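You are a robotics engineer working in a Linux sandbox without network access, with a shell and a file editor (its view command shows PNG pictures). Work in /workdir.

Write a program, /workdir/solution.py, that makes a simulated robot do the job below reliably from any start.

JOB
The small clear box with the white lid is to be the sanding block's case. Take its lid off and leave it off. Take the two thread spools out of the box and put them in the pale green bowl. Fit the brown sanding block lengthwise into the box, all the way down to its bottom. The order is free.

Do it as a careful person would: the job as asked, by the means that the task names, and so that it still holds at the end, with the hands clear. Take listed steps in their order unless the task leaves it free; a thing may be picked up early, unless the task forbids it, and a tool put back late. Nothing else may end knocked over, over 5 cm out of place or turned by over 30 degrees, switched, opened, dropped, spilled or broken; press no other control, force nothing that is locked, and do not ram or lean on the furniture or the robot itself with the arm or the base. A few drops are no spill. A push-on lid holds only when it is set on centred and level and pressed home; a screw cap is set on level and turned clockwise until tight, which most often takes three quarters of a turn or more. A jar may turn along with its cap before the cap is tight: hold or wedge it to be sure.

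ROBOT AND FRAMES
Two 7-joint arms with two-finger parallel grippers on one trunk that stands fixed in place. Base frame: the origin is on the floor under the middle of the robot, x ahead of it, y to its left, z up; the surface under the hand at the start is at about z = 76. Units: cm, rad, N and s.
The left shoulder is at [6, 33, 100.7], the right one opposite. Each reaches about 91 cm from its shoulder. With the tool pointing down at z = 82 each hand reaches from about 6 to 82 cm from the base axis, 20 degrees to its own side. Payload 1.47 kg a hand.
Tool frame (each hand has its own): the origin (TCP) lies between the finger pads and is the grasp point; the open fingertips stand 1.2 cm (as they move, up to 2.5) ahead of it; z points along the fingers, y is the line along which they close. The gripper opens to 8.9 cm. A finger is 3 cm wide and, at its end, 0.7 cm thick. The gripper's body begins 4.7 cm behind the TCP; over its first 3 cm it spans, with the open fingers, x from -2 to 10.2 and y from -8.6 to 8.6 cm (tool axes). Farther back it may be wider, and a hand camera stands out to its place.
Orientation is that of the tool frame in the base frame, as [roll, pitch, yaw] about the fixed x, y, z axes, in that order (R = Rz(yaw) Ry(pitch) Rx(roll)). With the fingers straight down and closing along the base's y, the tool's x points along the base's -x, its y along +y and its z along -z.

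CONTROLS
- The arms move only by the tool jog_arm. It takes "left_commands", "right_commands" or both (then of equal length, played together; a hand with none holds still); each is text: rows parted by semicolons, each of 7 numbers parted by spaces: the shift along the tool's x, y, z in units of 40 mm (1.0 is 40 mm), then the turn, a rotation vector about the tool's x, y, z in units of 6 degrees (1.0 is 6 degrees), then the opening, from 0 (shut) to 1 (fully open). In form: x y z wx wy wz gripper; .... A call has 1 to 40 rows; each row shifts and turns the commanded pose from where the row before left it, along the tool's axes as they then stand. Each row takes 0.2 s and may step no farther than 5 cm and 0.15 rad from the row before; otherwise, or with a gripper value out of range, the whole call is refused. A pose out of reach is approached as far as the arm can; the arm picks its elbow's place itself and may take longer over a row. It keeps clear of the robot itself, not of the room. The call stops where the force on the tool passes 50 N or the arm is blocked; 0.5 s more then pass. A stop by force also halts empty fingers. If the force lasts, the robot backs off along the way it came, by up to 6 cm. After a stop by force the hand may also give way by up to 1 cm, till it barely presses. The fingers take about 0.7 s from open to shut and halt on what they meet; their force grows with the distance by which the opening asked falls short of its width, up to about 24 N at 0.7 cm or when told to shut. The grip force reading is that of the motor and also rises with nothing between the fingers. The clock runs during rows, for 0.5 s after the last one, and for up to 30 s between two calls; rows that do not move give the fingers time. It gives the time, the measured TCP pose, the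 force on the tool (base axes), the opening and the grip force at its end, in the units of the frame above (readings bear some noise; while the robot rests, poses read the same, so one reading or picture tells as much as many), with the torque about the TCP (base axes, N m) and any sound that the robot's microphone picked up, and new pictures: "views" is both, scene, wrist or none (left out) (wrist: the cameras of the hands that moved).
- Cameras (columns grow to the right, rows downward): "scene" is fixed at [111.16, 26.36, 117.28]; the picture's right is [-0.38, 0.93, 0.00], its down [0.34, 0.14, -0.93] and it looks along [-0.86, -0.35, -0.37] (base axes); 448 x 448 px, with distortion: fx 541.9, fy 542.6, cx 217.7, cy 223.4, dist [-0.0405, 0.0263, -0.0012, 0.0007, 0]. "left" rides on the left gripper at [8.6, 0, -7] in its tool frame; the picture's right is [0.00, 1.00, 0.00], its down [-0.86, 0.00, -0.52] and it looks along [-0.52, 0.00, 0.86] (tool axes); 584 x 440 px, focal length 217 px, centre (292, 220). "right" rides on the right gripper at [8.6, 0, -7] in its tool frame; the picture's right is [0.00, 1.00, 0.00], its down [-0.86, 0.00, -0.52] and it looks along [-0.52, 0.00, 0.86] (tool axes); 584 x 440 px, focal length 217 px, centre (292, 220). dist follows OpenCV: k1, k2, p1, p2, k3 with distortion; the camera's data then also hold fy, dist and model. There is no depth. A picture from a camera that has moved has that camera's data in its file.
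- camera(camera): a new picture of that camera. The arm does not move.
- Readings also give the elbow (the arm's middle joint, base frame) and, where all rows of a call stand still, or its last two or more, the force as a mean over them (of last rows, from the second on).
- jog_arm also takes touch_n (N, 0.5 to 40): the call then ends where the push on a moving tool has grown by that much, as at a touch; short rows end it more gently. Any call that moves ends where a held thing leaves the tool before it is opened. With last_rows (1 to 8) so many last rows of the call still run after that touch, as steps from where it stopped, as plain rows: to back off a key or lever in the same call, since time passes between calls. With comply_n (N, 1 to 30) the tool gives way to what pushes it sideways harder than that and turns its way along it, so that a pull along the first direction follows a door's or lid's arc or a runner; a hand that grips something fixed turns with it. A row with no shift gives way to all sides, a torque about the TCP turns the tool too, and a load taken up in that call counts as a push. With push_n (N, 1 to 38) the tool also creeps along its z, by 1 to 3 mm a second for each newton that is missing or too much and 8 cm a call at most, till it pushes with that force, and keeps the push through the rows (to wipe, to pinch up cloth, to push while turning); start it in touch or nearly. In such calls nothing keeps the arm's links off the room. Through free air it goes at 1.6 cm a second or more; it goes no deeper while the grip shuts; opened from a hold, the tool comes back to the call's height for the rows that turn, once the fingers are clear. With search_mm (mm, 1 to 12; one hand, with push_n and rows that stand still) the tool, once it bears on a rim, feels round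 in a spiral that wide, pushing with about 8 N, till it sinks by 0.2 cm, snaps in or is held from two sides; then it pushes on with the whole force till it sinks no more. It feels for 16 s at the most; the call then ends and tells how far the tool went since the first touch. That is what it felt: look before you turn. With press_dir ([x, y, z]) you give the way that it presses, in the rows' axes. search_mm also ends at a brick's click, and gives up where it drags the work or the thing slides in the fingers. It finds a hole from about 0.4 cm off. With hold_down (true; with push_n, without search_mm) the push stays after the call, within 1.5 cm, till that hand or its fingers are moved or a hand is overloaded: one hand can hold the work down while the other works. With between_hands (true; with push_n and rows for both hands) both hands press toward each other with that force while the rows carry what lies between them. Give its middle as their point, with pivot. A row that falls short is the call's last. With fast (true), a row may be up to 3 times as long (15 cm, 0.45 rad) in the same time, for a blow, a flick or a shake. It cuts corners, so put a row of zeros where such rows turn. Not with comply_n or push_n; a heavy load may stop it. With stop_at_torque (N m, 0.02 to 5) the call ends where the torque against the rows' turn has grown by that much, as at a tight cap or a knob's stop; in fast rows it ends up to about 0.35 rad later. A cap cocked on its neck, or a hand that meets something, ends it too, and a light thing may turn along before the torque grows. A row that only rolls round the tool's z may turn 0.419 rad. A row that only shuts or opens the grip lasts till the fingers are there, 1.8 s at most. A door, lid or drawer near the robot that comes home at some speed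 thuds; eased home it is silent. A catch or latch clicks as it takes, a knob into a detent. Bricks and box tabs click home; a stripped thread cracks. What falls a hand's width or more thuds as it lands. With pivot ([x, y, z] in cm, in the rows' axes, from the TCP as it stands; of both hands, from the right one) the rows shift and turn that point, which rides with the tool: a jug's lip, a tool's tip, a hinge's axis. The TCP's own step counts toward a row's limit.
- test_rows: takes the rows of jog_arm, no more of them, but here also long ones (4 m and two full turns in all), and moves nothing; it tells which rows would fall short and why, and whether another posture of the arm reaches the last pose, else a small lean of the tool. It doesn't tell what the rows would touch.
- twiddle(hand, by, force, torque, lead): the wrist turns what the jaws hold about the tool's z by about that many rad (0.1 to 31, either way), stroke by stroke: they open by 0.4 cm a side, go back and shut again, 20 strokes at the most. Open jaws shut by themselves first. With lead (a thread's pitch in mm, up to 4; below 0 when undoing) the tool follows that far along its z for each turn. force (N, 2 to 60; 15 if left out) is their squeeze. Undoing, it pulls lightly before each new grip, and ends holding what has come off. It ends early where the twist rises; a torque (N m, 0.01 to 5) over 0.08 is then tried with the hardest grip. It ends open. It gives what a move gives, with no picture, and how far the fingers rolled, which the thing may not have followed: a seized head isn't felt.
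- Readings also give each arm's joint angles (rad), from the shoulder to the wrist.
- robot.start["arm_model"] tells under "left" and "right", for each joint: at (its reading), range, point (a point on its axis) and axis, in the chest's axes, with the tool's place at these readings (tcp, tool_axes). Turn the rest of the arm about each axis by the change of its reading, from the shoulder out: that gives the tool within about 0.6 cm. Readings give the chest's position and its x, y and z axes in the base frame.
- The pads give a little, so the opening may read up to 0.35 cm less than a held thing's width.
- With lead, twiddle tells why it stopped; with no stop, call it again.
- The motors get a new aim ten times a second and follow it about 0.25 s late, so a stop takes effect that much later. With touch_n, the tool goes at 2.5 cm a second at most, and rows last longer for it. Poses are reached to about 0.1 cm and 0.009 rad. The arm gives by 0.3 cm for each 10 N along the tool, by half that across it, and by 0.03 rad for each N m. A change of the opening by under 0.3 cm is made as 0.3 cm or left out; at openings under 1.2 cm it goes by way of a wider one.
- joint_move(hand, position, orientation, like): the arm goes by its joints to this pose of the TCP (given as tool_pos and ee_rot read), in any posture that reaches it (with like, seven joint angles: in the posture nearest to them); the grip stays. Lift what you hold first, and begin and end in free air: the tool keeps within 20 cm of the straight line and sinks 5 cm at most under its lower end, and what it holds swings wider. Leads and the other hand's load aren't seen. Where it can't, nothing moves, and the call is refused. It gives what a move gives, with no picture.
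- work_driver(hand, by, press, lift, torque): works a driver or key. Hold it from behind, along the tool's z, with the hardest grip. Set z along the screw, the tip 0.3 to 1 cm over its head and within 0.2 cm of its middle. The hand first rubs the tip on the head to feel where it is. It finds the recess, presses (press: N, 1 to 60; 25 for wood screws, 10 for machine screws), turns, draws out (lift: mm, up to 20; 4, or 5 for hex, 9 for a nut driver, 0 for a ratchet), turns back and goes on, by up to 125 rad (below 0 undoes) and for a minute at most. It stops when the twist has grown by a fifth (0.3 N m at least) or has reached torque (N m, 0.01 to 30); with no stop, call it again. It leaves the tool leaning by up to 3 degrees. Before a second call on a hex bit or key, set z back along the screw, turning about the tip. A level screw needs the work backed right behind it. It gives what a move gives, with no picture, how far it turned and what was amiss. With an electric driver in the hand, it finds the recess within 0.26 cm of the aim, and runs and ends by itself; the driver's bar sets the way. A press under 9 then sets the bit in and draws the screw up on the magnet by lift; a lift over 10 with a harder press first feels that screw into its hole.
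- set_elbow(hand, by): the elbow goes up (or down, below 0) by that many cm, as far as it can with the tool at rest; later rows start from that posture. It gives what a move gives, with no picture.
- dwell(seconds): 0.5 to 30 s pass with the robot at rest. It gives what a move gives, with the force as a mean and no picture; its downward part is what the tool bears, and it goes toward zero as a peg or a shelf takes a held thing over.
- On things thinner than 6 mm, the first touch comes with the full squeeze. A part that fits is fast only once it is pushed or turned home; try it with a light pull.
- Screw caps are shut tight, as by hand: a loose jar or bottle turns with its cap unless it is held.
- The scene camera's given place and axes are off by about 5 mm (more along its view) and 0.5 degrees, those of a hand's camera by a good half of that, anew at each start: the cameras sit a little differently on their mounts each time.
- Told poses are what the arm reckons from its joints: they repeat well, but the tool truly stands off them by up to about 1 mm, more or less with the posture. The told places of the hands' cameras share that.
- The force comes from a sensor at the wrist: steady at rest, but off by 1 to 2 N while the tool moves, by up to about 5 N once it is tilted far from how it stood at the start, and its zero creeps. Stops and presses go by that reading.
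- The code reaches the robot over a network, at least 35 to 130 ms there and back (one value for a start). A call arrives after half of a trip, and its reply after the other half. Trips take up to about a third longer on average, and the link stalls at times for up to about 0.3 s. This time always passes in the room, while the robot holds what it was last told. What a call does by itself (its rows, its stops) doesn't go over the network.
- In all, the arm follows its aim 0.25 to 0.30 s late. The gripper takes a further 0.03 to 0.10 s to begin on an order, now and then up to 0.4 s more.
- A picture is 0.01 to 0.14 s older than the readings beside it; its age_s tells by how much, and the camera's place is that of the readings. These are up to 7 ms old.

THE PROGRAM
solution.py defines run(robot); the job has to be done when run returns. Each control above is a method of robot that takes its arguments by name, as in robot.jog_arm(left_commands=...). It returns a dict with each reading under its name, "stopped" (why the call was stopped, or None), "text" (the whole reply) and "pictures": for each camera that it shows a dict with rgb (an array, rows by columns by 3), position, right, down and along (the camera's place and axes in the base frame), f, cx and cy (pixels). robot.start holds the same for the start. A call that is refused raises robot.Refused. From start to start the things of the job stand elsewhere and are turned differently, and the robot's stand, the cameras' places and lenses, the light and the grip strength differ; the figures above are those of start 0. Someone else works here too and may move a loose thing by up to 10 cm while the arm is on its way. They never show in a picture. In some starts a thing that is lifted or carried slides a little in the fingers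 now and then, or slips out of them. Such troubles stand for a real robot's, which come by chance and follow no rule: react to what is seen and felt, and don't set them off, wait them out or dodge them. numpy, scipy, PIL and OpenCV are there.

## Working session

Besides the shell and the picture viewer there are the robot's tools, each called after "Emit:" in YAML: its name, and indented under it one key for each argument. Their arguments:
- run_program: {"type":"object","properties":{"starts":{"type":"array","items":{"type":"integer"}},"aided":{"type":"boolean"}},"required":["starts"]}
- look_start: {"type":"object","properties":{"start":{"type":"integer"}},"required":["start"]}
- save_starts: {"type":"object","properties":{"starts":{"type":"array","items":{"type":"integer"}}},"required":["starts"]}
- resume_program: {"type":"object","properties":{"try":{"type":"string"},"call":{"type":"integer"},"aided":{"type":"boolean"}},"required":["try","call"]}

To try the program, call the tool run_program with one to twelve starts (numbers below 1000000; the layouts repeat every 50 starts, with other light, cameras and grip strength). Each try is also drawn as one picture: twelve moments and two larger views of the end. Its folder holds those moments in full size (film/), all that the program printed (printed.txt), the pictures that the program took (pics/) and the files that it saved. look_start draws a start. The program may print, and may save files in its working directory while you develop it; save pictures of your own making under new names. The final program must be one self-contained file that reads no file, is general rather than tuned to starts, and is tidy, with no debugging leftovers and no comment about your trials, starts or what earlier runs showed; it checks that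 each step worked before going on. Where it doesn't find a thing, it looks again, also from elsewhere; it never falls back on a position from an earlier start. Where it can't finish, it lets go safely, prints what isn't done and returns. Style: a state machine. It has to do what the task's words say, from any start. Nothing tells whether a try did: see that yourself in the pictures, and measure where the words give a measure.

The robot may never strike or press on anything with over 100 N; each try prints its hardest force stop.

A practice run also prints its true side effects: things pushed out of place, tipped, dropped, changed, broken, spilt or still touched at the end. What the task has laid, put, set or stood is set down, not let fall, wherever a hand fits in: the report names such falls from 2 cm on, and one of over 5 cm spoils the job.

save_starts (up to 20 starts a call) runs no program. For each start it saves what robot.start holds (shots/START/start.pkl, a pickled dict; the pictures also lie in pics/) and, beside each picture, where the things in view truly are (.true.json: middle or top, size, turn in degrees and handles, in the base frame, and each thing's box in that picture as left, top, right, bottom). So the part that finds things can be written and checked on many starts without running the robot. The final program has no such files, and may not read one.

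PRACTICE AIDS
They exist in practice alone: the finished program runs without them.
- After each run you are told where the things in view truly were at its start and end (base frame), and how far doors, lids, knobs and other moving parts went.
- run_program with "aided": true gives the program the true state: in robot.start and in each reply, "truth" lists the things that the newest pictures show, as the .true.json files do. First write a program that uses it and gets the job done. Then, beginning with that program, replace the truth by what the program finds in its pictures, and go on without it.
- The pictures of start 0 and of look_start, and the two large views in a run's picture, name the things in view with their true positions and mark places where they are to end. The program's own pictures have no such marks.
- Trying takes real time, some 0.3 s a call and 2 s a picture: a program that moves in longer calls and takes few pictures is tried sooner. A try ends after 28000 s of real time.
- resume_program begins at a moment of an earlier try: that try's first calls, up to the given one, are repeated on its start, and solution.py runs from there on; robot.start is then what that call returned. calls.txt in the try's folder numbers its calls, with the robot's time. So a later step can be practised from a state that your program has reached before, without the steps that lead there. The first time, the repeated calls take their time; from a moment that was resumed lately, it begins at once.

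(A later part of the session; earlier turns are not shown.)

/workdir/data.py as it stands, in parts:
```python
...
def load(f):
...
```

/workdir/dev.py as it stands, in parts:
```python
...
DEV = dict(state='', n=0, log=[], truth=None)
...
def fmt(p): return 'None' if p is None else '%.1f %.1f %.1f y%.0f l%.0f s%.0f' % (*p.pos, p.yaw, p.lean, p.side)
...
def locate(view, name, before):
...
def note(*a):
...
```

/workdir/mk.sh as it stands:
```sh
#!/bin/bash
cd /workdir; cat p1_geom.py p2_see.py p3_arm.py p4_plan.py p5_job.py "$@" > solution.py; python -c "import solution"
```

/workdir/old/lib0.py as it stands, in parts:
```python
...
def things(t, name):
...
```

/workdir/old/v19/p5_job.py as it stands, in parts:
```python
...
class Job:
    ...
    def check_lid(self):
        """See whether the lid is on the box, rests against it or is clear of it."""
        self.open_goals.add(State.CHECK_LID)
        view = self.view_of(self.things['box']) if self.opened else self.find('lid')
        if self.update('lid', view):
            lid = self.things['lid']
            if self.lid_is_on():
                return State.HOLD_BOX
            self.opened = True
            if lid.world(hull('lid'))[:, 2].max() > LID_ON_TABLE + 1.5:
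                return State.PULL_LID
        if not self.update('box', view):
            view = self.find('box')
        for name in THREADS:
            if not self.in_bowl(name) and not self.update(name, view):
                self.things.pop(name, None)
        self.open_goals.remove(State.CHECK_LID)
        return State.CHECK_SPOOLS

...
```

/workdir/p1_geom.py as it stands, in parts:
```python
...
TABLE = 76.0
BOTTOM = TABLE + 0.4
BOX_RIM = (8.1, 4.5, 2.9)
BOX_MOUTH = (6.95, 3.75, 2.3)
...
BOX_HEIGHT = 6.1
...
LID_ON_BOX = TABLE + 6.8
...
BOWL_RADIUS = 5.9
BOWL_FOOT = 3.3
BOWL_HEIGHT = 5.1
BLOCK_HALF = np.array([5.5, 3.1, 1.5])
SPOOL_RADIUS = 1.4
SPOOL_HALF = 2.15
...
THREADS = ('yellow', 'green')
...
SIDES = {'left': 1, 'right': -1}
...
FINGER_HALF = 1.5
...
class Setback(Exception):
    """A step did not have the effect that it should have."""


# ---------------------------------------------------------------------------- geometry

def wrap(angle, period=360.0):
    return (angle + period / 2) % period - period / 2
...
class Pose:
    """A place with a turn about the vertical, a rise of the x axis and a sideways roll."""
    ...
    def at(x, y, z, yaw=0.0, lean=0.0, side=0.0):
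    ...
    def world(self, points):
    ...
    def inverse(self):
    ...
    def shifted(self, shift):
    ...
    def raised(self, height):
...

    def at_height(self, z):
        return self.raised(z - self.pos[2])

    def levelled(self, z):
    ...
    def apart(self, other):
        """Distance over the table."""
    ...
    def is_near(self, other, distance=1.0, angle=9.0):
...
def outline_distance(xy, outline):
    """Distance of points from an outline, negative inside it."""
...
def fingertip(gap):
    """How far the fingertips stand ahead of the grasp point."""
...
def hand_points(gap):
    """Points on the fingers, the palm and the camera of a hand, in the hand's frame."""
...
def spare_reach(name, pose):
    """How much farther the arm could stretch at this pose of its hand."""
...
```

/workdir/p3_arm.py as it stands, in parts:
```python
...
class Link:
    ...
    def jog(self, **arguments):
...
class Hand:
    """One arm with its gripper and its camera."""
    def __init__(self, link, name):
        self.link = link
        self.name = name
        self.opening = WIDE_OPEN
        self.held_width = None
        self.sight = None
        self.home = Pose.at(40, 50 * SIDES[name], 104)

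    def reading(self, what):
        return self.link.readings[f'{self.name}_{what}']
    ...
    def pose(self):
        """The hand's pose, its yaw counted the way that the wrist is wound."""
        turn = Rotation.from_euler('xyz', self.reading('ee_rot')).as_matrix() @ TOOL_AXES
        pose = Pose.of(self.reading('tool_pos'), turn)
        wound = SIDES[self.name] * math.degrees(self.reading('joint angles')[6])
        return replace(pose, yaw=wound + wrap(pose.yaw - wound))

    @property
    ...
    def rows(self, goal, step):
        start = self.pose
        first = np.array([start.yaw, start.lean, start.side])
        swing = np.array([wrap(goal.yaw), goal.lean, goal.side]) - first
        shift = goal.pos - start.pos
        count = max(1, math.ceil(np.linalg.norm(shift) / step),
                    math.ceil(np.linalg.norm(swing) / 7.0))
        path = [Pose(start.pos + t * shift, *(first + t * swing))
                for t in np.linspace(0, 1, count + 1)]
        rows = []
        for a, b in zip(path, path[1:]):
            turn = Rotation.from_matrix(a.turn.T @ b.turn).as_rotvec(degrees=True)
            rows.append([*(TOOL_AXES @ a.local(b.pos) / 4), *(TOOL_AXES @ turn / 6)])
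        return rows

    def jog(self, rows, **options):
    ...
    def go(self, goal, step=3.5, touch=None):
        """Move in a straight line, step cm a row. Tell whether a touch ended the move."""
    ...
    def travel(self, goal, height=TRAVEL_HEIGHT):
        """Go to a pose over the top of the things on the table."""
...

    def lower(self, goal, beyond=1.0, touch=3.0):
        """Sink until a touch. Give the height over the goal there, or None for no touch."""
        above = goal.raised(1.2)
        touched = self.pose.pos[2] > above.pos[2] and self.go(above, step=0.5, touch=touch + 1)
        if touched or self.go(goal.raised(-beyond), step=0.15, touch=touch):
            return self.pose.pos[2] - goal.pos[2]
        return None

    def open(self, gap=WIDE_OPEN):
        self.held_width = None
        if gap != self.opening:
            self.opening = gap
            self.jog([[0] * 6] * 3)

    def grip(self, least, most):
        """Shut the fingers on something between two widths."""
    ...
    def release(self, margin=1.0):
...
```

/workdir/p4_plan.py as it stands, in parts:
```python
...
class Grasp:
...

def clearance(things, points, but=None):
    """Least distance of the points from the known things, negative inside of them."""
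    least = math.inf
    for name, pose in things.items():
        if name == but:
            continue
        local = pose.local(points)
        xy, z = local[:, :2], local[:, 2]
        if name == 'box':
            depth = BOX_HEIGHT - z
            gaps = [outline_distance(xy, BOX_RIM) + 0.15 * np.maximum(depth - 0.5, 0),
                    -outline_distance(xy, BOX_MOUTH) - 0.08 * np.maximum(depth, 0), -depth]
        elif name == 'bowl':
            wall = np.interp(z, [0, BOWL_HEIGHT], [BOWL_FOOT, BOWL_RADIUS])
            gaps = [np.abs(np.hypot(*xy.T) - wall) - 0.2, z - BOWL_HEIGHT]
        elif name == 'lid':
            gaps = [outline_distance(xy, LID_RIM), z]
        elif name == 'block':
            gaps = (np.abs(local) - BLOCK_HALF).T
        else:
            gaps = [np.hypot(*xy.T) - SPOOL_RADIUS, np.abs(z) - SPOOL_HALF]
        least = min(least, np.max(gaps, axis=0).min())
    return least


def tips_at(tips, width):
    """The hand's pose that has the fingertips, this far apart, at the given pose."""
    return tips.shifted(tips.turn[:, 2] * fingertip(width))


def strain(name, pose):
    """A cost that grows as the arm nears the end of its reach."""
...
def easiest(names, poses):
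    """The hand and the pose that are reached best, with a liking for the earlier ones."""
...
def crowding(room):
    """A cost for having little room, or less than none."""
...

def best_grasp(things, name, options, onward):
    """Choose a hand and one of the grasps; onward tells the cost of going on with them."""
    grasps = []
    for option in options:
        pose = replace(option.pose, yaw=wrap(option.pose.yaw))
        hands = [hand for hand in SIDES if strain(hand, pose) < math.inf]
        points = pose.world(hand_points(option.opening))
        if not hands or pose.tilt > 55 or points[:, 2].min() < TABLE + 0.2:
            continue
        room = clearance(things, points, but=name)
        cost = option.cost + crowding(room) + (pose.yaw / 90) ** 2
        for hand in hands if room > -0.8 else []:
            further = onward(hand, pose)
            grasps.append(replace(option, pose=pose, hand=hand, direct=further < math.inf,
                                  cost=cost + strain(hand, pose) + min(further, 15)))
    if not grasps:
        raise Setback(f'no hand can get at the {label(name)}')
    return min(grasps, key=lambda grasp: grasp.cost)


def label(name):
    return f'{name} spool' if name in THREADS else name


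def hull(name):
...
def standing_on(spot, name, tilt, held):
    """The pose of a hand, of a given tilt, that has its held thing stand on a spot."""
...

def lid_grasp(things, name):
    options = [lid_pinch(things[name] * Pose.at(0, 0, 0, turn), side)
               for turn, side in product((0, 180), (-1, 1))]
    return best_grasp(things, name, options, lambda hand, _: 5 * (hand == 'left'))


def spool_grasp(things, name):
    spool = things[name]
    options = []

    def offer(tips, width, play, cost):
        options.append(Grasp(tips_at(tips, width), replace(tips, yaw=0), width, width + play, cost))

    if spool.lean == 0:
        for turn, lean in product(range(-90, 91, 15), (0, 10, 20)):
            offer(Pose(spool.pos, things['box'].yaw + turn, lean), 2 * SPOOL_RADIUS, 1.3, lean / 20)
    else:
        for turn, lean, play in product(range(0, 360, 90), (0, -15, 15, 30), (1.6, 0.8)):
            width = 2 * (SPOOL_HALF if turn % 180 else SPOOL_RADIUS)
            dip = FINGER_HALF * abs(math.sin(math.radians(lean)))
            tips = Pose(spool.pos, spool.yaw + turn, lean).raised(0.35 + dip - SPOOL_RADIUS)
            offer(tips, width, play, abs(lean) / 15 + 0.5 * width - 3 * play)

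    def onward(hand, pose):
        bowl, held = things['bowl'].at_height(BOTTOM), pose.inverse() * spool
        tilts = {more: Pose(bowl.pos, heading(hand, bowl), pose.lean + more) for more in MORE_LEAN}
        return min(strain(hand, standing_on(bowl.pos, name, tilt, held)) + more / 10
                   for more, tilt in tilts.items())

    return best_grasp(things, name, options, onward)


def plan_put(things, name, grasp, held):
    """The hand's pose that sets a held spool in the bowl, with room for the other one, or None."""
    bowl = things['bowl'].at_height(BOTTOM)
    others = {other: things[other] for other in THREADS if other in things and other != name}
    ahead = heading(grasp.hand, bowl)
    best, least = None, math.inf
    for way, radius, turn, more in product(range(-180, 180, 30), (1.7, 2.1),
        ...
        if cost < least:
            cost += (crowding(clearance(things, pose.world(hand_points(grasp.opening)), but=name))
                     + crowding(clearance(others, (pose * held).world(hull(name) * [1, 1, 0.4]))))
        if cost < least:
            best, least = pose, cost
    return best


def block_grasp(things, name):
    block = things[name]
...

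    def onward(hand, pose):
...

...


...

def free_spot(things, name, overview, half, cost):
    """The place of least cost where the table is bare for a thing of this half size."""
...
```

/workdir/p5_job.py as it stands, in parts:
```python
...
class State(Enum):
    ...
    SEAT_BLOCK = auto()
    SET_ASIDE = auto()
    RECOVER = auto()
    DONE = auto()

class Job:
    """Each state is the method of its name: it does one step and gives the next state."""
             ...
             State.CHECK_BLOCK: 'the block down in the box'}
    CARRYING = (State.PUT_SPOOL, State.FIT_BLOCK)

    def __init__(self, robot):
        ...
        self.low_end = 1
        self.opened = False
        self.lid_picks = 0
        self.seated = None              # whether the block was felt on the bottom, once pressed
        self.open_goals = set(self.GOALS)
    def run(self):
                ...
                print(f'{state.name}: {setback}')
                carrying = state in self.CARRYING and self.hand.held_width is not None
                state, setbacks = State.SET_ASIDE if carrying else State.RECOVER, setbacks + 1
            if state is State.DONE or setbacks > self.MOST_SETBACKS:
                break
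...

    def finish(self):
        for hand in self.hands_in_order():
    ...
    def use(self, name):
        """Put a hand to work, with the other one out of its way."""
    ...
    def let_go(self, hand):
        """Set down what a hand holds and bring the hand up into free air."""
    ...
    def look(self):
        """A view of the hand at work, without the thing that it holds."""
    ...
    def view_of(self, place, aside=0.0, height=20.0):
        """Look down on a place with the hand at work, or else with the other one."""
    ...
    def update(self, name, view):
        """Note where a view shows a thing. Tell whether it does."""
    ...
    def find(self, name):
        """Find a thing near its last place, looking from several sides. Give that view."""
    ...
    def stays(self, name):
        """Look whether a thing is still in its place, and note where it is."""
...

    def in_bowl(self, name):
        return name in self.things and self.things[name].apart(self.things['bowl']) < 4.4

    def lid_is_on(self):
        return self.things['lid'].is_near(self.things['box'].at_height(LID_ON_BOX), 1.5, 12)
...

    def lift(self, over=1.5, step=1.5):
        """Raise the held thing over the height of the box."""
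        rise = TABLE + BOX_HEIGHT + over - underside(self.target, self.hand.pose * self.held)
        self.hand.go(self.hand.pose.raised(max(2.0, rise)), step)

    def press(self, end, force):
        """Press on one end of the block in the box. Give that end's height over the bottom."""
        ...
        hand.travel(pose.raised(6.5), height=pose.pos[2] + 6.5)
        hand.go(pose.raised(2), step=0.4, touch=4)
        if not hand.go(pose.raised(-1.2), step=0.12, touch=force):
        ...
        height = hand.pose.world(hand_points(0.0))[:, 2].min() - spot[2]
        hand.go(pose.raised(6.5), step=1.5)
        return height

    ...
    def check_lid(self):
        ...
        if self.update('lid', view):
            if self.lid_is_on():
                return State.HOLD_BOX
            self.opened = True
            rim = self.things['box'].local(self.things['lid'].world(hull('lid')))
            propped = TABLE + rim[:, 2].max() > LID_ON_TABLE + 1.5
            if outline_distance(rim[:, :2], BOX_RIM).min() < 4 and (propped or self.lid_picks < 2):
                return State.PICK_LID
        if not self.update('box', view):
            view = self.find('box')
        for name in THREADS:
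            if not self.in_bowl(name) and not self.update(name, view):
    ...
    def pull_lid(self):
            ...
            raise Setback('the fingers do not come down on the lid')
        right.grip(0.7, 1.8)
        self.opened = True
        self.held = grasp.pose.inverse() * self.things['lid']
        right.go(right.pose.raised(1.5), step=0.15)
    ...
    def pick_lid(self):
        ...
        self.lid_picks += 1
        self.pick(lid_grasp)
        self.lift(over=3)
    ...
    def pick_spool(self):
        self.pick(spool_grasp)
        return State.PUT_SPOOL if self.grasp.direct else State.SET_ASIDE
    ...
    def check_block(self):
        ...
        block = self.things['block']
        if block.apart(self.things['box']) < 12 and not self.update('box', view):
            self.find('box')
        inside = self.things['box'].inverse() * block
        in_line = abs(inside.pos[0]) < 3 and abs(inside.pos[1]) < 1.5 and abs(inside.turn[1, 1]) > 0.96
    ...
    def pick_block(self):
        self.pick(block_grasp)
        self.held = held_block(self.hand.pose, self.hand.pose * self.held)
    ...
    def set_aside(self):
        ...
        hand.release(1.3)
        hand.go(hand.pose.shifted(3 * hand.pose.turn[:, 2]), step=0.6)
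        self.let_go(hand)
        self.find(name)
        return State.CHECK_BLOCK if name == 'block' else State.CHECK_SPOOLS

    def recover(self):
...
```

```bash
cd /workdir && python - <<'E'
s=open('p1_geom.py').read()
s=s.replace('''    """A step did not have the effect that it should have."""
''','''    """A step did not have the effect that it should have."""


class Cramped(Setback):
    """The fingers have no room round a thing."""
''')
s=s.replace('''    def at_height(self, z):''','''    def backed(self, distance):
        """Moved along its own z, as a hand is that draws back."""
        return self.shifted(distance * self.turn[:, 2])

    def at_height(self, z):''')
open('p1_geom.py','w').write(s)

s=open('p3_arm.py').read()
s=s.replace("""        self.home = Pose.at(40, 50 * SIDES[name], 104)
""","""        self.home = Pose.at(40, 50 * SIDES[name], 104)
        self.wound = SIDES[name] * math.degrees(self.reading('joint angles')[6])
""")
s=s.replace("""        wound = SIDES[self.name] * math.degrees(self.reading('joint angles')[6])
        return replace(pose, yaw=wound + wrap(pose.yaw - wound))
""","""        return replace(pose, yaw=self.wound + wrap(pose.yaw - self.wound))
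""")
s=s.replace("""        shift = goal.pos - start.pos
""","""        shift = goal.pos - start.pos
        self.wound = first[0] + swing[0] / 2
""")
a=s.index('    def lower('); b=s.index('    def open(')
s=s[:a]+'''    def lower(self, goal, beyond=1.0, up=(0, 0, 1)):
        """Sink until a touch. Give the height over the goal there, or None for no touch."""
        def height():
            return (self.pose.pos - goal.pos) @ up

        touched = height() > 1.2 and self.go(goal.shifted(np.multiply(up, 1.2)), step=0.5, touch=4)
        if touched or self.go(goal.shifted(np.multiply(up, -beyond)), step=0.15, touch=3):
            return height()
        return None

'''+s[b:]
open('p3_arm.py','w').write(s)

s=open('p4_plan.py').read()
a=s.index('def clearance('); b=s.index("        elif name == 'lid':")
s=s[:a]+'''def clearance(things, points, but=None, within=None):
    """Least distance of the points from the known things, negative inside of them.

    The box and the bowl count as solid, except for the one that the points are to be within.
    """
    least = math.inf
    for name, pose in things.items():
        if name == but:
            continue
        local = pose.local(points)
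        xy, z = local[:, :2], local[:, 2]
        if name == 'box':
            depth = BOX_HEIGHT - z
            inner = -outline_distance(xy, BOX_MOUTH) - 0.08 * depth.clip(0)
            outer = outline_distance(xy, BOX_RIM) + 0.15 * (depth - 0.5).clip(0)
            gaps = [inner if name == within else outer, -depth]
        elif name == 'bowl':
            outer = np.hypot(*xy.T) - np.interp(z, [0, BOWL_HEIGHT], [BOWL_FOOT, BOWL_RADIUS])
            gaps = [(-outer if name == within else outer) - 0.2, z - BOWL_HEIGHT]
'''+s[b:]
s=s.replace('''def tips_at(tips, width):''','''def container(things, name):
    """The box if a thing is in it or over it, else None."""
    place = things['box'].local(things[name].pos)
    return 'box' if outline_distance(place[:2], BOX_MOUTH) < 0 else None


def tips_at(tips, width):''')
s=s.replace("    return tips.shifted(tips.turn[:, 2] * fingertip(width))","    return tips.backed(fingertip(width))")
a=s.index('def best_grasp('); b=s.index('def label(')
s=s[:a]+'''def hover_over(pose):
    """From where a hand comes down to a pose, along its fingers."""
    return pose.backed(max(4.0, TABLE + 10.5 - pose.pos[2]) / pose.turn[2, 2])


def ranked(things, name, options, onward):
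    """The grasps that have room, by each hand, the best first. Onward is the cost of going on."""
    grasps, within = [], container(things, name)
    for option in options:
        pose = replace(option.pose, yaw=wrap(option.pose.yaw))
        hands = [hand for hand in SIDES if strain(hand, pose) < math.inf]
        points = pose.world(hand_points(option.opening))
        if not hands or pose.tilt > 55 or points[:, 2].min() < TABLE + 0.2:
            continue
        room = clearance(things, points, name, within)
        cost = option.cost + crowding(room) + (pose.yaw / 90) ** 2
        for hand in hands:
            if room > -0.5 and spare_reach(hand, hover_over(pose)) > -1:
                further = onward(hand, pose)
                grasps.append(replace(option, pose=pose, hand=hand, direct=further < math.inf,
                                      cost=cost + strain(hand, pose) + min(further, 15)))
    return sorted(grasps, key=lambda grasp: grasp.cost)


'''+s[b:]
s=s.replace('best_grasp(','ranked(').replace('def lid_grasp(','def lid_grasps(').replace('def spool_grasp(','def spool_grasps(').replace('def block_grasp(','def block_grasps(')
a=s.index('    def offer('); b=s.index('    def onward(hand, pose):\n        bowl')
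s=s[:a]+'''    def offer(tips, width, play, cost):
        rest = Pose(tips.pos, lean=tips.lean)
        options.append(Grasp(tips_at(tips, width), rest, width, width + play, cost))

    if spool.lean == 0:
        for turn, lean, side, off in product(range(-90, 91, 15), (0, 10, 20, -15), (0, -12, 12),
                                             (0, -0.7, 0.7)):
            pads = Pose(spool.pos, things['box'].yaw + turn, lean, side).raised(1.1)
            offer(pads * Pose.at(off, 0, -1.1), 2 * SPOOL_RADIUS, 1.3,
                  abs(lean) / 20 + abs(side) / 4 + 4 * abs(off))
    else:
        for turn, lean, off, play in product(range(0, 360, 90), range(-45, 46, 15),
                                             (0, -0.7, 0.7), (1.6, 0.9)):
            width = 2 * (SPOOL_HALF if turn % 180 else SPOOL_RADIUS)
            slope = math.radians(abs(lean))
            depth = (SPOOL_RADIUS - 0.35 - FINGER_HALF * math.sin(slope)) / math.cos(slope)
            pads = Pose(spool.pos, spool.yaw + turn) * Pose.at(off, 0, 0, lean=lean)
            offer(pads.backed(-depth), width, play,
                  (lean / 20) ** 2 + 0.5 * width + 4 * abs(off) - 3 * play)

'''+s[b:]
s=s.replace("""            cost += (crowding(clearance(things, pose.world(hand_points(grasp.opening)), but=name))
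""","""            cost += (crowding(clearance(things, pose.world(hand_points(grasp.opening)), name, 'bowl'))
""")
s=s.replace('''def free_spot(''','''def plan_drag(things, name, overview):
    """The shift over the table that gives a thing the most room."""
    within = container(things, name)
    points = things[name].world(hull(name))
    shifts = [Pose.at(0, 0, 0, way).world([2 if within else 4, 0, 0]) for way in range(0, 360, 20)]
    return max(shifts, key=lambda shift: min(clearance(things, points + shift, name, within),
                                             things[name].pos[0] + shift[0] - overview.table_edge))


def free_spot(''')
open('p4_plan.py','w').write(s)

s=open('p5_job.py').read()
s=s.replace("""    SET_ASIDE = auto()
""","""    SET_ASIDE = auto()
    DRAG_CLEAR = auto()
""")
s=s.replace("""                carrying = state in self.CARRYING and self.hand.held_width is not None
                state, setbacks = State.SET_ASIDE if carrying else State.RECOVER, setbacks + 1
""","""                state, setbacks = self.remedy(state, setback), setbacks + 1
""")
s=s.replace("""    CARRYING = (State.PUT_SPOOL, State.FIT_BLOCK)
""","")
s=s.replace("""    def finish(self):""","""    def remedy(self, state, setback):
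        \"\"\"The state to go on with after a setback.\"\"\"
        if isinstance(setback, Cramped):
            return State.DRAG_CLEAR
        if state in (State.PUT_SPOOL, State.FIT_BLOCK) and self.hand.held_width is not None:
            return State.SET_ASIDE
        return State.RECOVER

    def finish(self):""")
a=s.index('    def lid_is_on('); b=s.index('    def lift(')
s=s[:a]+'''    def approach(self, grasp):
        """Bring the open fingers round the target. Tell whether they are, or None if it moved."""
        name, hand = self.target, self.use(grasp.hand)
        on_thing = self.things[name].inverse() * grasp.pose
        hand.opening = grasp.opening
        hand.travel(hover_over(grasp.pose), height=hover_over(grasp.pose).pos[2] + 2.5)
        if not self.stays(name):
            return None
        goal = self.things[name] * on_thing
        hand.go(hover_over(goal))
        early = hand.lower(goal, beyond=grasp.feel, up=goal.turn[:, 2])
        there = early is None or early < 0.6 + grasp.feel
        if there:
            seen = locate(self.look(), name, self.things[name])
            if seen is None or seen.apart(self.things[name]) < 1.5:
                self.held = (goal if grasp.feel else hand.pose).inverse() * self.things[name]
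                return True
        hand.go(hover_over(goal), step=1.5)
        return None if there or not self.stays(name) else False

    def pick(self, plan):
        """Take the target and lift it, following it if it moves while the hand comes near."""
        blocked = []
        for _ in range(6):
            grasp = next((grasp for grasp in plan(self.things, self.target)
                          if not any(grasp.pose.is_near(pose, 1.5, 20) for pose in blocked)), None)
            if grasp is None or len(blocked) > 2:
                break
            there = self.approach(grasp)
            if there:
                self.hand.grip(grasp.width - 0.7, grasp.width + 0.7)
                self.grasp = grasp
                if self.target in THREADS:
                    self.hand.go(hover_over(self.hand.pose), step=1.5)
                self.lift()
                return
            if there is False:
                blocked.append(grasp.pose)
        raise Cramped(f'the fingers do not get round the {label(self.target)}')

'''+s[b:]
s=s.replace("""        self.hand.go(self.hand.pose.raised(max(2.0, rise)), step)
""","""        self.hand.go(self.hand.pose.raised(max(1.0, rise)), step)
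""")
s=s.replace('lid_grasp)','lid_grasps)').replace('spool_grasp)','spool_grasps)').replace('block_grasp)','block_grasps)')
s=s.replace("""            if self.lid_is_on():
                return State.HOLD_BOX
            self.opened = True
            rim = self.things['box'].local(self.things['lid'].world(hull('lid')))
""","""            lid = self.things['lid']
            if not self.pulled or lid.is_near(lid.levelled(LID_ON_BOX), 0.5, 4):
                return State.HOLD_BOX
            self.opened = True
            rim = self.things['box'].local(lid.world(hull('lid')))
""")
s=s.replace("""        self.opened = False
        self.lid_picks = 0
""","""        self.pulled = False             # whether the lid has ever been pulled at
        self.opened = False
        self.lid_picks = 0
""")
s=s.replace("""        right.grip(0.7, 1.8)
        self.opened = True
""","""        right.grip(0.7, 1.8)
        self.pulled = self.opened = True
""")
s=s.replace("""        if not self.update('box', view):
            view = self.find('box')
        for name in THREADS:""","""        view = self.check_box(view)
        for name in THREADS:""")
s=s.replace("""        if block.apart(self.things['box']) < 12 and not self.update('box', view):
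            self.find('box')
""","""        if block.apart(self.things['box']) < 12:
            self.check_box(view)
""")
s=s.replace("""    def in_bowl(self, name):""","""    def check_box(self, view):
        \"\"\"Make sure of the box's place, unless the block covers it. Give a view of it.\"\"\"
        block = self.things['block']
        covered = block.apart(self.things['box']) < 9 and block.pos[2] > TABLE + 4
        return view if self.update('box', view) or covered else self.find('box')

    def in_bowl(self, name):""")
s=s.replace("""        hand.go(hand.pose.shifted(3 * hand.pose.turn[:, 2]), step=0.6)
        self.let_go(hand)
        self.find(name)
        return State.CHECK_BLOCK if name == 'block' else State.CHECK_SPOOLS
""","""        hand.go(hand.pose.backed(3), step=0.6)
        return self.take_up_again()

    def drag_clear(self):
        \"\"\"Draw the target away from its neighbours, with the fingertips on its top.\"\"\"
        name = self.target
        shift = plan_drag(self.things, name, self.overview)
        points = self.things[name].world(hull(name))
        top = self.things[name].at_height(points[:, 2].max()).shifted(0.2 * shift)
        hand, pose = self.point_at(top.pos)
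        if hand.lower(pose, beyond=3) is None:
            raise Setback(f'the fingers do not feel the {label(name)}')
        hand.jog([[0] * 6] * 3 + hand.rows(hand.pose.shifted(shift), step=0.3), push_n=4)
        self.things[name] = self.things[name].shifted(shift)
        hand.go(hand.pose.raised(6.5), step=1)
        return self.take_up_again()
""")
a=s.index('    def press('); b=s.index("        hand.go(pose.raised(2), step=0.4, touch=4)")
s=s[:a]+'''    def take_up_again(self):
        """Find the target where it was left. Give the state that goes on with it."""
        self.let_go(self.hand)
        self.find(self.target)
        return {'lid': State.CHECK_LID, 'block': State.CHECK_BLOCK}.get(self.target, State.CHECK_SPOOLS)

    def point_at(self, spot):
        """Bring shut fingers over a spot. Give the hand, and its pose when they are on the spot."""
        poses = [tips_at(Pose(spot, self.things['box'].yaw, lean), 0) for lean in (0, 15, 30)]
        choice = easiest(sorted(SIDES, key=lambda name: name != self.hand.name), poses)
        if choice is None:
            raise Setback(f'no hand reaches the {label(self.target)}')
        hand, pose = self.use(choice[0]), choice[1]
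        hand.open(0.0)
        hand.travel(pose.raised(7), height=pose.pos[2] + 7)
        return hand, pose

    def press(self, end, force):
        """Press on one end of the block in the box. Give that end's height over the bottom."""
        spot = self.things['box'].world([3.2 * end, 0, BOTTOM - TABLE + 2 * BLOCK_HALF[2]])
        hand, pose = self.point_at(spot)
'''+s[b:]
s=s.replace("        hand.go(pose.raised(6.5), step=1.5)\n        return height","        hand.go(pose.raised(7), step=1.5)\n        return height")
open('p5_job.py','w').write(s)
E
cat > dev_resume.py <<'E'

_init = Job.__init__
def _init2(self, robot):
    _init(self, robot); self.opened = self.pulled = True
    for h in self.hands.values(): h.wound = 0; h.opening = h.gap
Job.__init__ = _init2
Job.MOST_SETBACKS = 4
E
./mk.sh dev.py dev_resume.py; grep -n -E ' (1[56][0-9]|28[0-9])\.[0-9] s' runs/020_start4/calls.txt | tail -5; grep -n -E ' (16[0-9])\.[0-9] s' runs/020_start2/calls.txt
```

```text
156:156 281.6 s jog_arm
157:157 281.7 s camera
158:158 284.3 s jog_arm
159:159 284.4 s camera
160:160 288.6 s jog_arm
86:86 162.2 s jog_arm
87:87 162.2 s camera
88:88 165.5 s jog_arm
89:89 168.7 s jog_arm
90:90 169.7 s jog_arm
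91:91 169.8 s camera
```

```bash
cd /workdir && sed -i 's/; h.opening = h.gap//' dev_resume.py && ./mk.sh dev.py dev_resume.py
```

```text
(no output)
```

Emit:
resume_program:
  try: "020_start2"
  call: 87
  aided: true

```text
start 2: the program ran to its end; ended at 348 s after 107 calls; force stops 0; side effects: none; picture: runs/021_start2/film.png
truly, at the start (base frame, cm): notions box middle [63.0, -10.0, 79.0], turned 0.0 degrees; thread spool middle [60.0, -10.0, 78.5], turned -90.0 degrees; bead bowl middle [53.9, 5.8, 78.6], turned 153.0 degrees; thread spool middle [66.0, -10.0, 78.5], turned -90.0 degrees; sanding block middle [61.3, 27.4, 77.5], turned -22.0 degrees; lid middle [63.0, -10.0, 81.9], turned 0.0 degrees
truly, at the end (base frame, cm): notions box middle [63.4, -10.7, 79.0], turned 1.0 degrees; thread spool middle [52.6, 4.8, 78.5], turned -62.0 degrees; bead bowl middle [53.9, 5.8, 78.6], turned 153.0 degrees; thread spool middle [55.4, 7.1, 78.5], turned -51.0 degrees; sanding block middle [63.3, -10.7, 78.6], turned 1.0 degrees; lid middle [63.8, -31.4, 77.8], turned -1.0 degrees; first clamp jaw middle [75.4, 49.1, 76.5], turned to -0.0 degrees (shut 0.0, open 34.0); spring clamp middle [76.0, 47.8, 76.5], turned 10.0 degrees
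truly, parts that move: first clamp jaw turns from 0 (shut) to 34 (open) degrees: -0 at the start, -0 to -0 on the way, -0 at the end; third clamp jaw turns from 0 (shut) to 34 (open) degrees: -0 at the start, -0 to -0 on the way, -0 at the end; fourth clamp jaw turns from 0 (shut) to 34 (open) degrees: -0 at the start, -0 to -0 on the way, -0 at the end; second clamp jaw turns from 0 (shut) to 34 (open) degrees: -0 at the start, -0 to -0 on the way, -0 at the end; fifth clamp jaw turns from 0 (shut) to 34 (open) degrees: -0 at the start, -0 to -0 on the way, -0 at the end; glue stick slides from 0 (shut) to 60 (open) mm: 0 at the start, 0 to 0 on the way, 0 at the end
moved 7.9 see n15 PICK_BLOCK block: 56.9 20.7 77.5 y-23 l-0 s0 | ([57.2, 20.7, 77.5], -23.0, 0)
Done: the lid off the box; both spools in the bowl; the block down in the box
looks 24 cpu 6 press [0.04, 0.85, 0.0]
```

Emit:
resume_program:
  try: "020_start4"
  call: 159
  aided: true

```text
start 4: the program ran to its end; ended at 433 s after 79 calls; force stops 0; side effects: none; picture: runs/022_start4/film.png
truly, at the start (base frame, cm): notions box middle [63.0, -10.0, 79.0], turned 0.0 degrees; thread spool middle [60.0, -10.0, 78.5], turned -90.0 degrees; bead bowl middle [57.5, 23.5, 78.6], turned 18.0 degrees; thread spool middle [66.0, -10.0, 78.5], turned -90.0 degrees; sanding block middle [71.1, 14.9, 77.5], turned 75.0 degrees; lid middle [63.0, -10.0, 81.9], turned 0.0 degrees; spring clamp middle [74.3, 25.5, 76.5], turned -75.0 degrees; fifth clamp jaw middle [75.5, 26.1, 76.5], turned to -0.0 degrees (shut 0.0, open 34.0); spring clamp middle [76.3, 32.0, 76.5], turned -24.0 degrees; fourth clamp jaw middle [76.5, 33.3, 76.5], turned to -0.0 degrees (shut 0.0, open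 34.0)
truly, at the end (base frame, cm): notions box middle [63.7, -9.5, 79.0], turned 2.0 degrees; thread spool middle [57.2, 24.8, 77.8], turned 81.0 degrees; bead bowl middle [57.1, 23.1, 78.6], turned 20.0 degrees; thread spool middle [56.7, 22.2, 78.5], turned -10.0 degrees; sanding block middle [63.7, -9.5, 78.6], turned 2.0 degrees; lid middle [64.0, -36.0, 77.8], turned 0.0 degrees
truly, parts that move: fifth clamp jaw turns from 0 (shut) to 34 (open) degrees: -0 at the start, -0 to -0 on the way, -0 at the end; fourth clamp jaw turns from 0 (shut) to 34 (open) degrees: -0 at the start, -0 to -0 on the way, -0 at the end; first clamp jaw turns from 0 (shut) to 34 (open) degrees: -0 at the start, -0 to -0 on the way, -0 at the end; third clamp jaw turns from 0 (shut) to 34 (open) degrees: -0 at the start, -0 to -0 on the way, -0 at the end; second clamp jaw turns from 0 (shut) to 34 (open) degrees: -0 at the start, -0 to -0 on the way, -0 at the end; glue stick slides from 0 (shut) to 60 (open) mm: 0 at the start, 0 to 0 on the way, 0 at the end
aside block planned
Done: the lid off the box; both spools in the bowl; the block down in the box
looks 18 cpu 5 press [0.49, 1.2, 0.47]
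```

```bash
cd /workdir && cat > dev_cramp.py <<'E'

_pick = Job.pick
FORCED = set()
def _pick2(self, plan):
    if self.target not in FORCED:
        FORCED.add(self.target); print('before', fmt(self.things[self.target]), 'box', fmt(self.things['box']), plan_drag(self.things, self.target, self.overview))
        raise Cramped('forced')
    print('after', fmt(self.things[self.target]), 'box', fmt(locate(self.view_of(self.things['box']), 'box', self.things['box'])))
    _pick(self, plan)
Job.pick = _pick2
E
./mk.sh dev.py dev_resume.py dev_cramp.py
```

```text
(no output)
```

Emit:
resume_program:
  try: "020_start2"
  call: 87
  aided: true

```text
start 2: the program ran to its end; ended at 409 s after 142 calls; force stops 0; side effects: none; picture: runs/023_start2/film.png
truly, at the start (base frame, cm): notions box middle [63.0, -10.0, 79.0], turned 0.0 degrees; thread spool middle [60.0, -10.0, 78.5], turned -90.0 degrees; bead bowl middle [53.9, 5.8, 78.6], turned 153.0 degrees; thread spool middle [66.0, -10.0, 78.5], turned -90.0 degrees; sanding block middle [61.3, 27.4, 77.5], turned -22.0 degrees; lid middle [63.0, -10.0, 81.9], turned 0.0 degrees
truly, at the end (base frame, cm): notions box middle [63.4, -10.3, 79.0], turned 0.0 degrees; thread spool middle [52.7, 4.7, 78.5], turned 42.0 degrees; bead bowl middle [53.9, 5.8, 78.6], turned 153.0 degrees; thread spool middle [55.4, 6.9, 78.5], turned 37.0 degrees; sanding block middle [63.3, -10.3, 78.6], turned 0.0 degrees; lid middle [63.8, -31.4, 77.8], turned -1.0 degrees; first clamp jaw middle [75.4, 49.1, 76.5], turned to -0.0 degrees (shut 0.0, open 34.0)
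truly, parts that move: fifth clamp jaw turns from 0 (shut) to 34 (open) degrees: -0 at the start, -0 to -0 on the way, -0 at the end; first clamp jaw turns from 0 (shut) to 34 (open) degrees: -0 at the start, -0 to -0 on the way, -0 at the end; third clamp jaw turns from 0 (shut) to 34 (open) degrees: -0 at the start, -0 to -0 on the way, -0 at the end; fourth clamp jaw turns from 0 (shut) to 34 (open) degrees: -0 at the start, -0 to -0 on the way, -0 at the end; second clamp jaw turns from 0 (shut) to 34 (open) degrees: -0 at the start, -0 to -0 on the way, -0 at the end; glue stick slides from 0 (shut) to 60 (open) mm: 0 at the start, 0 to 0 on the way, 0 at the end
before 58.6 -11.3 78.5 y0 l0 s0 box 62.9 -10.2 76.0 y0 l-0 s0 [1.53 1.29 0.  ]
PICK_SPOOL: forced
after 60.2 -10.1 78.5 y0 l0 s0 box 62.9 -10.0 76.0 y-1 l-0 s0
before 65.9 -10.2 78.5 y0 l0 s0 box 62.9 -10.2 76.0 y0 l-0 s0 [-2.  0.  0.]
PICK_SPOOL: forced
after 64.2 -10.1 78.5 y0 l0 s0 box 63.1 -10.1 76.0 y0 l-0 s0
moved 3.0 see n15 PICK_SPOOL green: 61.4 -10.8 78.5 y0 l0 s0 | ([61.3, -10.8, 78.5], -91.0, 0)
before 61.1 27.3 77.5 y-22 l-0 s0 box 62.9 -10.2 76.0 y0 l-0 s0 [3.06 2.57 0.  ]
PICK_BLOCK: forced
after 64.3 29.8 77.5 y-21 l-0 s0 box 62.9 -10.1 76.0 y0 l-0 s0
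Done: the lid off the box; both spools in the bowl; the block down in the box
looks 32 cpu 8 press [0.09, 0.89, 0.05]
```

```bash
cd /workdir && python - <<'E'
from data import *
r=load('runs/020_start4/look017.pkl')
for o in r['truth']: print(o)
E
```

```text
{'name': 'notions box', 'centre': [63.4, -9.6, 79.0], 'size': [16.2, 9.0, 6.1], 'yaw': 3.0, 'tilt': 0, 'foot_top_z': [76.0, 82.1]}
{'name': 'thread spool', 'centre': [51.6, 10.7, 77.4], 'size': [2.8, 2.8, 4.3], 'yaw': -99.0, 'tilt': 90, 'foot_top_z': [75.4, 79.4]}
{'name': 'bead bowl', 'centre': [57.5, 23.5, 78.6], 'size': [12.0, 11.7, 5.1], 'yaw': 18.0, 'tilt': 0, 'foot_top_z': [76.0, 81.1]}
{'name': 'thread spool', 'centre': [66.4, -9.4, 78.5], 'size': [2.8, 2.8, 4.3], 'yaw': -88.0, 'tilt': 0, 'foot_top_z': [76.4, 80.7]}
{'name': 'sanding block', 'centre': [71.1, 14.9, 77.5], 'size': [11.0, 6.2, 3.0], 'yaw': 75.0, 'tilt': 0, 'foot_top_z': [76.0, 79.0]}
{'name': 'lid', 'centre': [64.0, -36.0, 77.8], 'size': [17.0, 9.8, 1.7], 'yaw': 0.0, 'tilt': 0, 'foot_top_z': [77.0, 78.7]}
```

```bash
cd /workdir && cat > dev_spools.py <<'E'

# spool torture: many forced drops
import random, zlib
USE_TRUTH = True
NDROPS = 3
_go = Hand.go
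_run2 = run
def run(robot):
    DEV['rng'] = random.Random(zlib.crc32(robot.start['pictures']['scene']['rgb'].tobytes()))
    DEV['left'] = dict(yellow=NDROPS, green=NDROPS); DEV['sp'] = {}
    _run2(robot)
def _dropping(self, goal, step=3.5, touch=None):
    st, job, rng = DEV['state'], DEV['job'], DEV['rng']
    if st == 'PUT_SPOOL' and self.held_width is not None and DEV['left'][job.target] > 0:
        DEV['left'][job.target] -= 1
        kind = rng.choice(['box', 'table']) if DEV['left'][job.target] else rng.choice(['box', 'table', 'bowl', 'bowl'])
        box, bowl, p = job.things['box'], job.things['bowl'], self.pose
        if kind == 'box': xy = box.world([rng.uniform(-4, 4), rng.uniform(-2, 2), 0])
        elif kind == 'bowl': xy = bowl.pos + [rng.uniform(-3, 3), rng.uniform(-3, 3), 0]
        else: xy = box.pos + rng.uniform(.25, .8)*(bowl.pos-box.pos) + [rng.uniform(0, 8), 0, 0]
        tilt = Pose.at(0, 0, 0, p.yaw + rng.uniform(-30, 30), rng.uniform(5, 30), rng.uniform(-15, 15))
        _go(self, standing_on([*xy[:2], TABLE+7.3], job.target, tilt, job.held))
        self.release(1.2); self.jog([[0]*6]*12)
        print('drop', job.target, kind)
        raise Setback('dropped')
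    return _go(self, goal, step, touch)
Hand.go = _dropping
Job.MOST_SETBACKS = 12
Job.check_block = lambda self: State.DONE
_locate2 = locate
def locate(view, name, before):
    if name not in THREADS or not USE_TRUTH: return _locate2(view, name, before)
    names = [o['name'] for o in view.truth]; T = [o for o in view.truth if o['name'] == 'thread spool']; now = {}
    if len(T) == 2: now = dict(zip(THREADS, T))
    elif T and 'bead bowl' in names: now = {THREADS[names.index('thread spool') > names.index('bead bowl')]: T[0]}
    elif T:
        same = [c for c, o in DEV['sp'].items() if np.abs(np.subtract(o['centre'], T[0]['centre'])).max() < .3]
        now = {same[0] if same else DEV['job'].target: T[0]}
    DEV['sp'].update(now)
    if name not in now: return None
    o = now[name]; lying = 45 < o['tilt'] < 135; y = before.yaw if before else 0
    p = Pose.at(*o['centre'], y + wrap(o['yaw']+90-y, 180), 90) if lying else Pose.at(*o['centre'])
    note('  see n%d' % (DEV['n']-1), name, fmt(p), o['tilt'])
    return p
E
./mk.sh dev.py dev_spools.py
```

```text
(no output)
```

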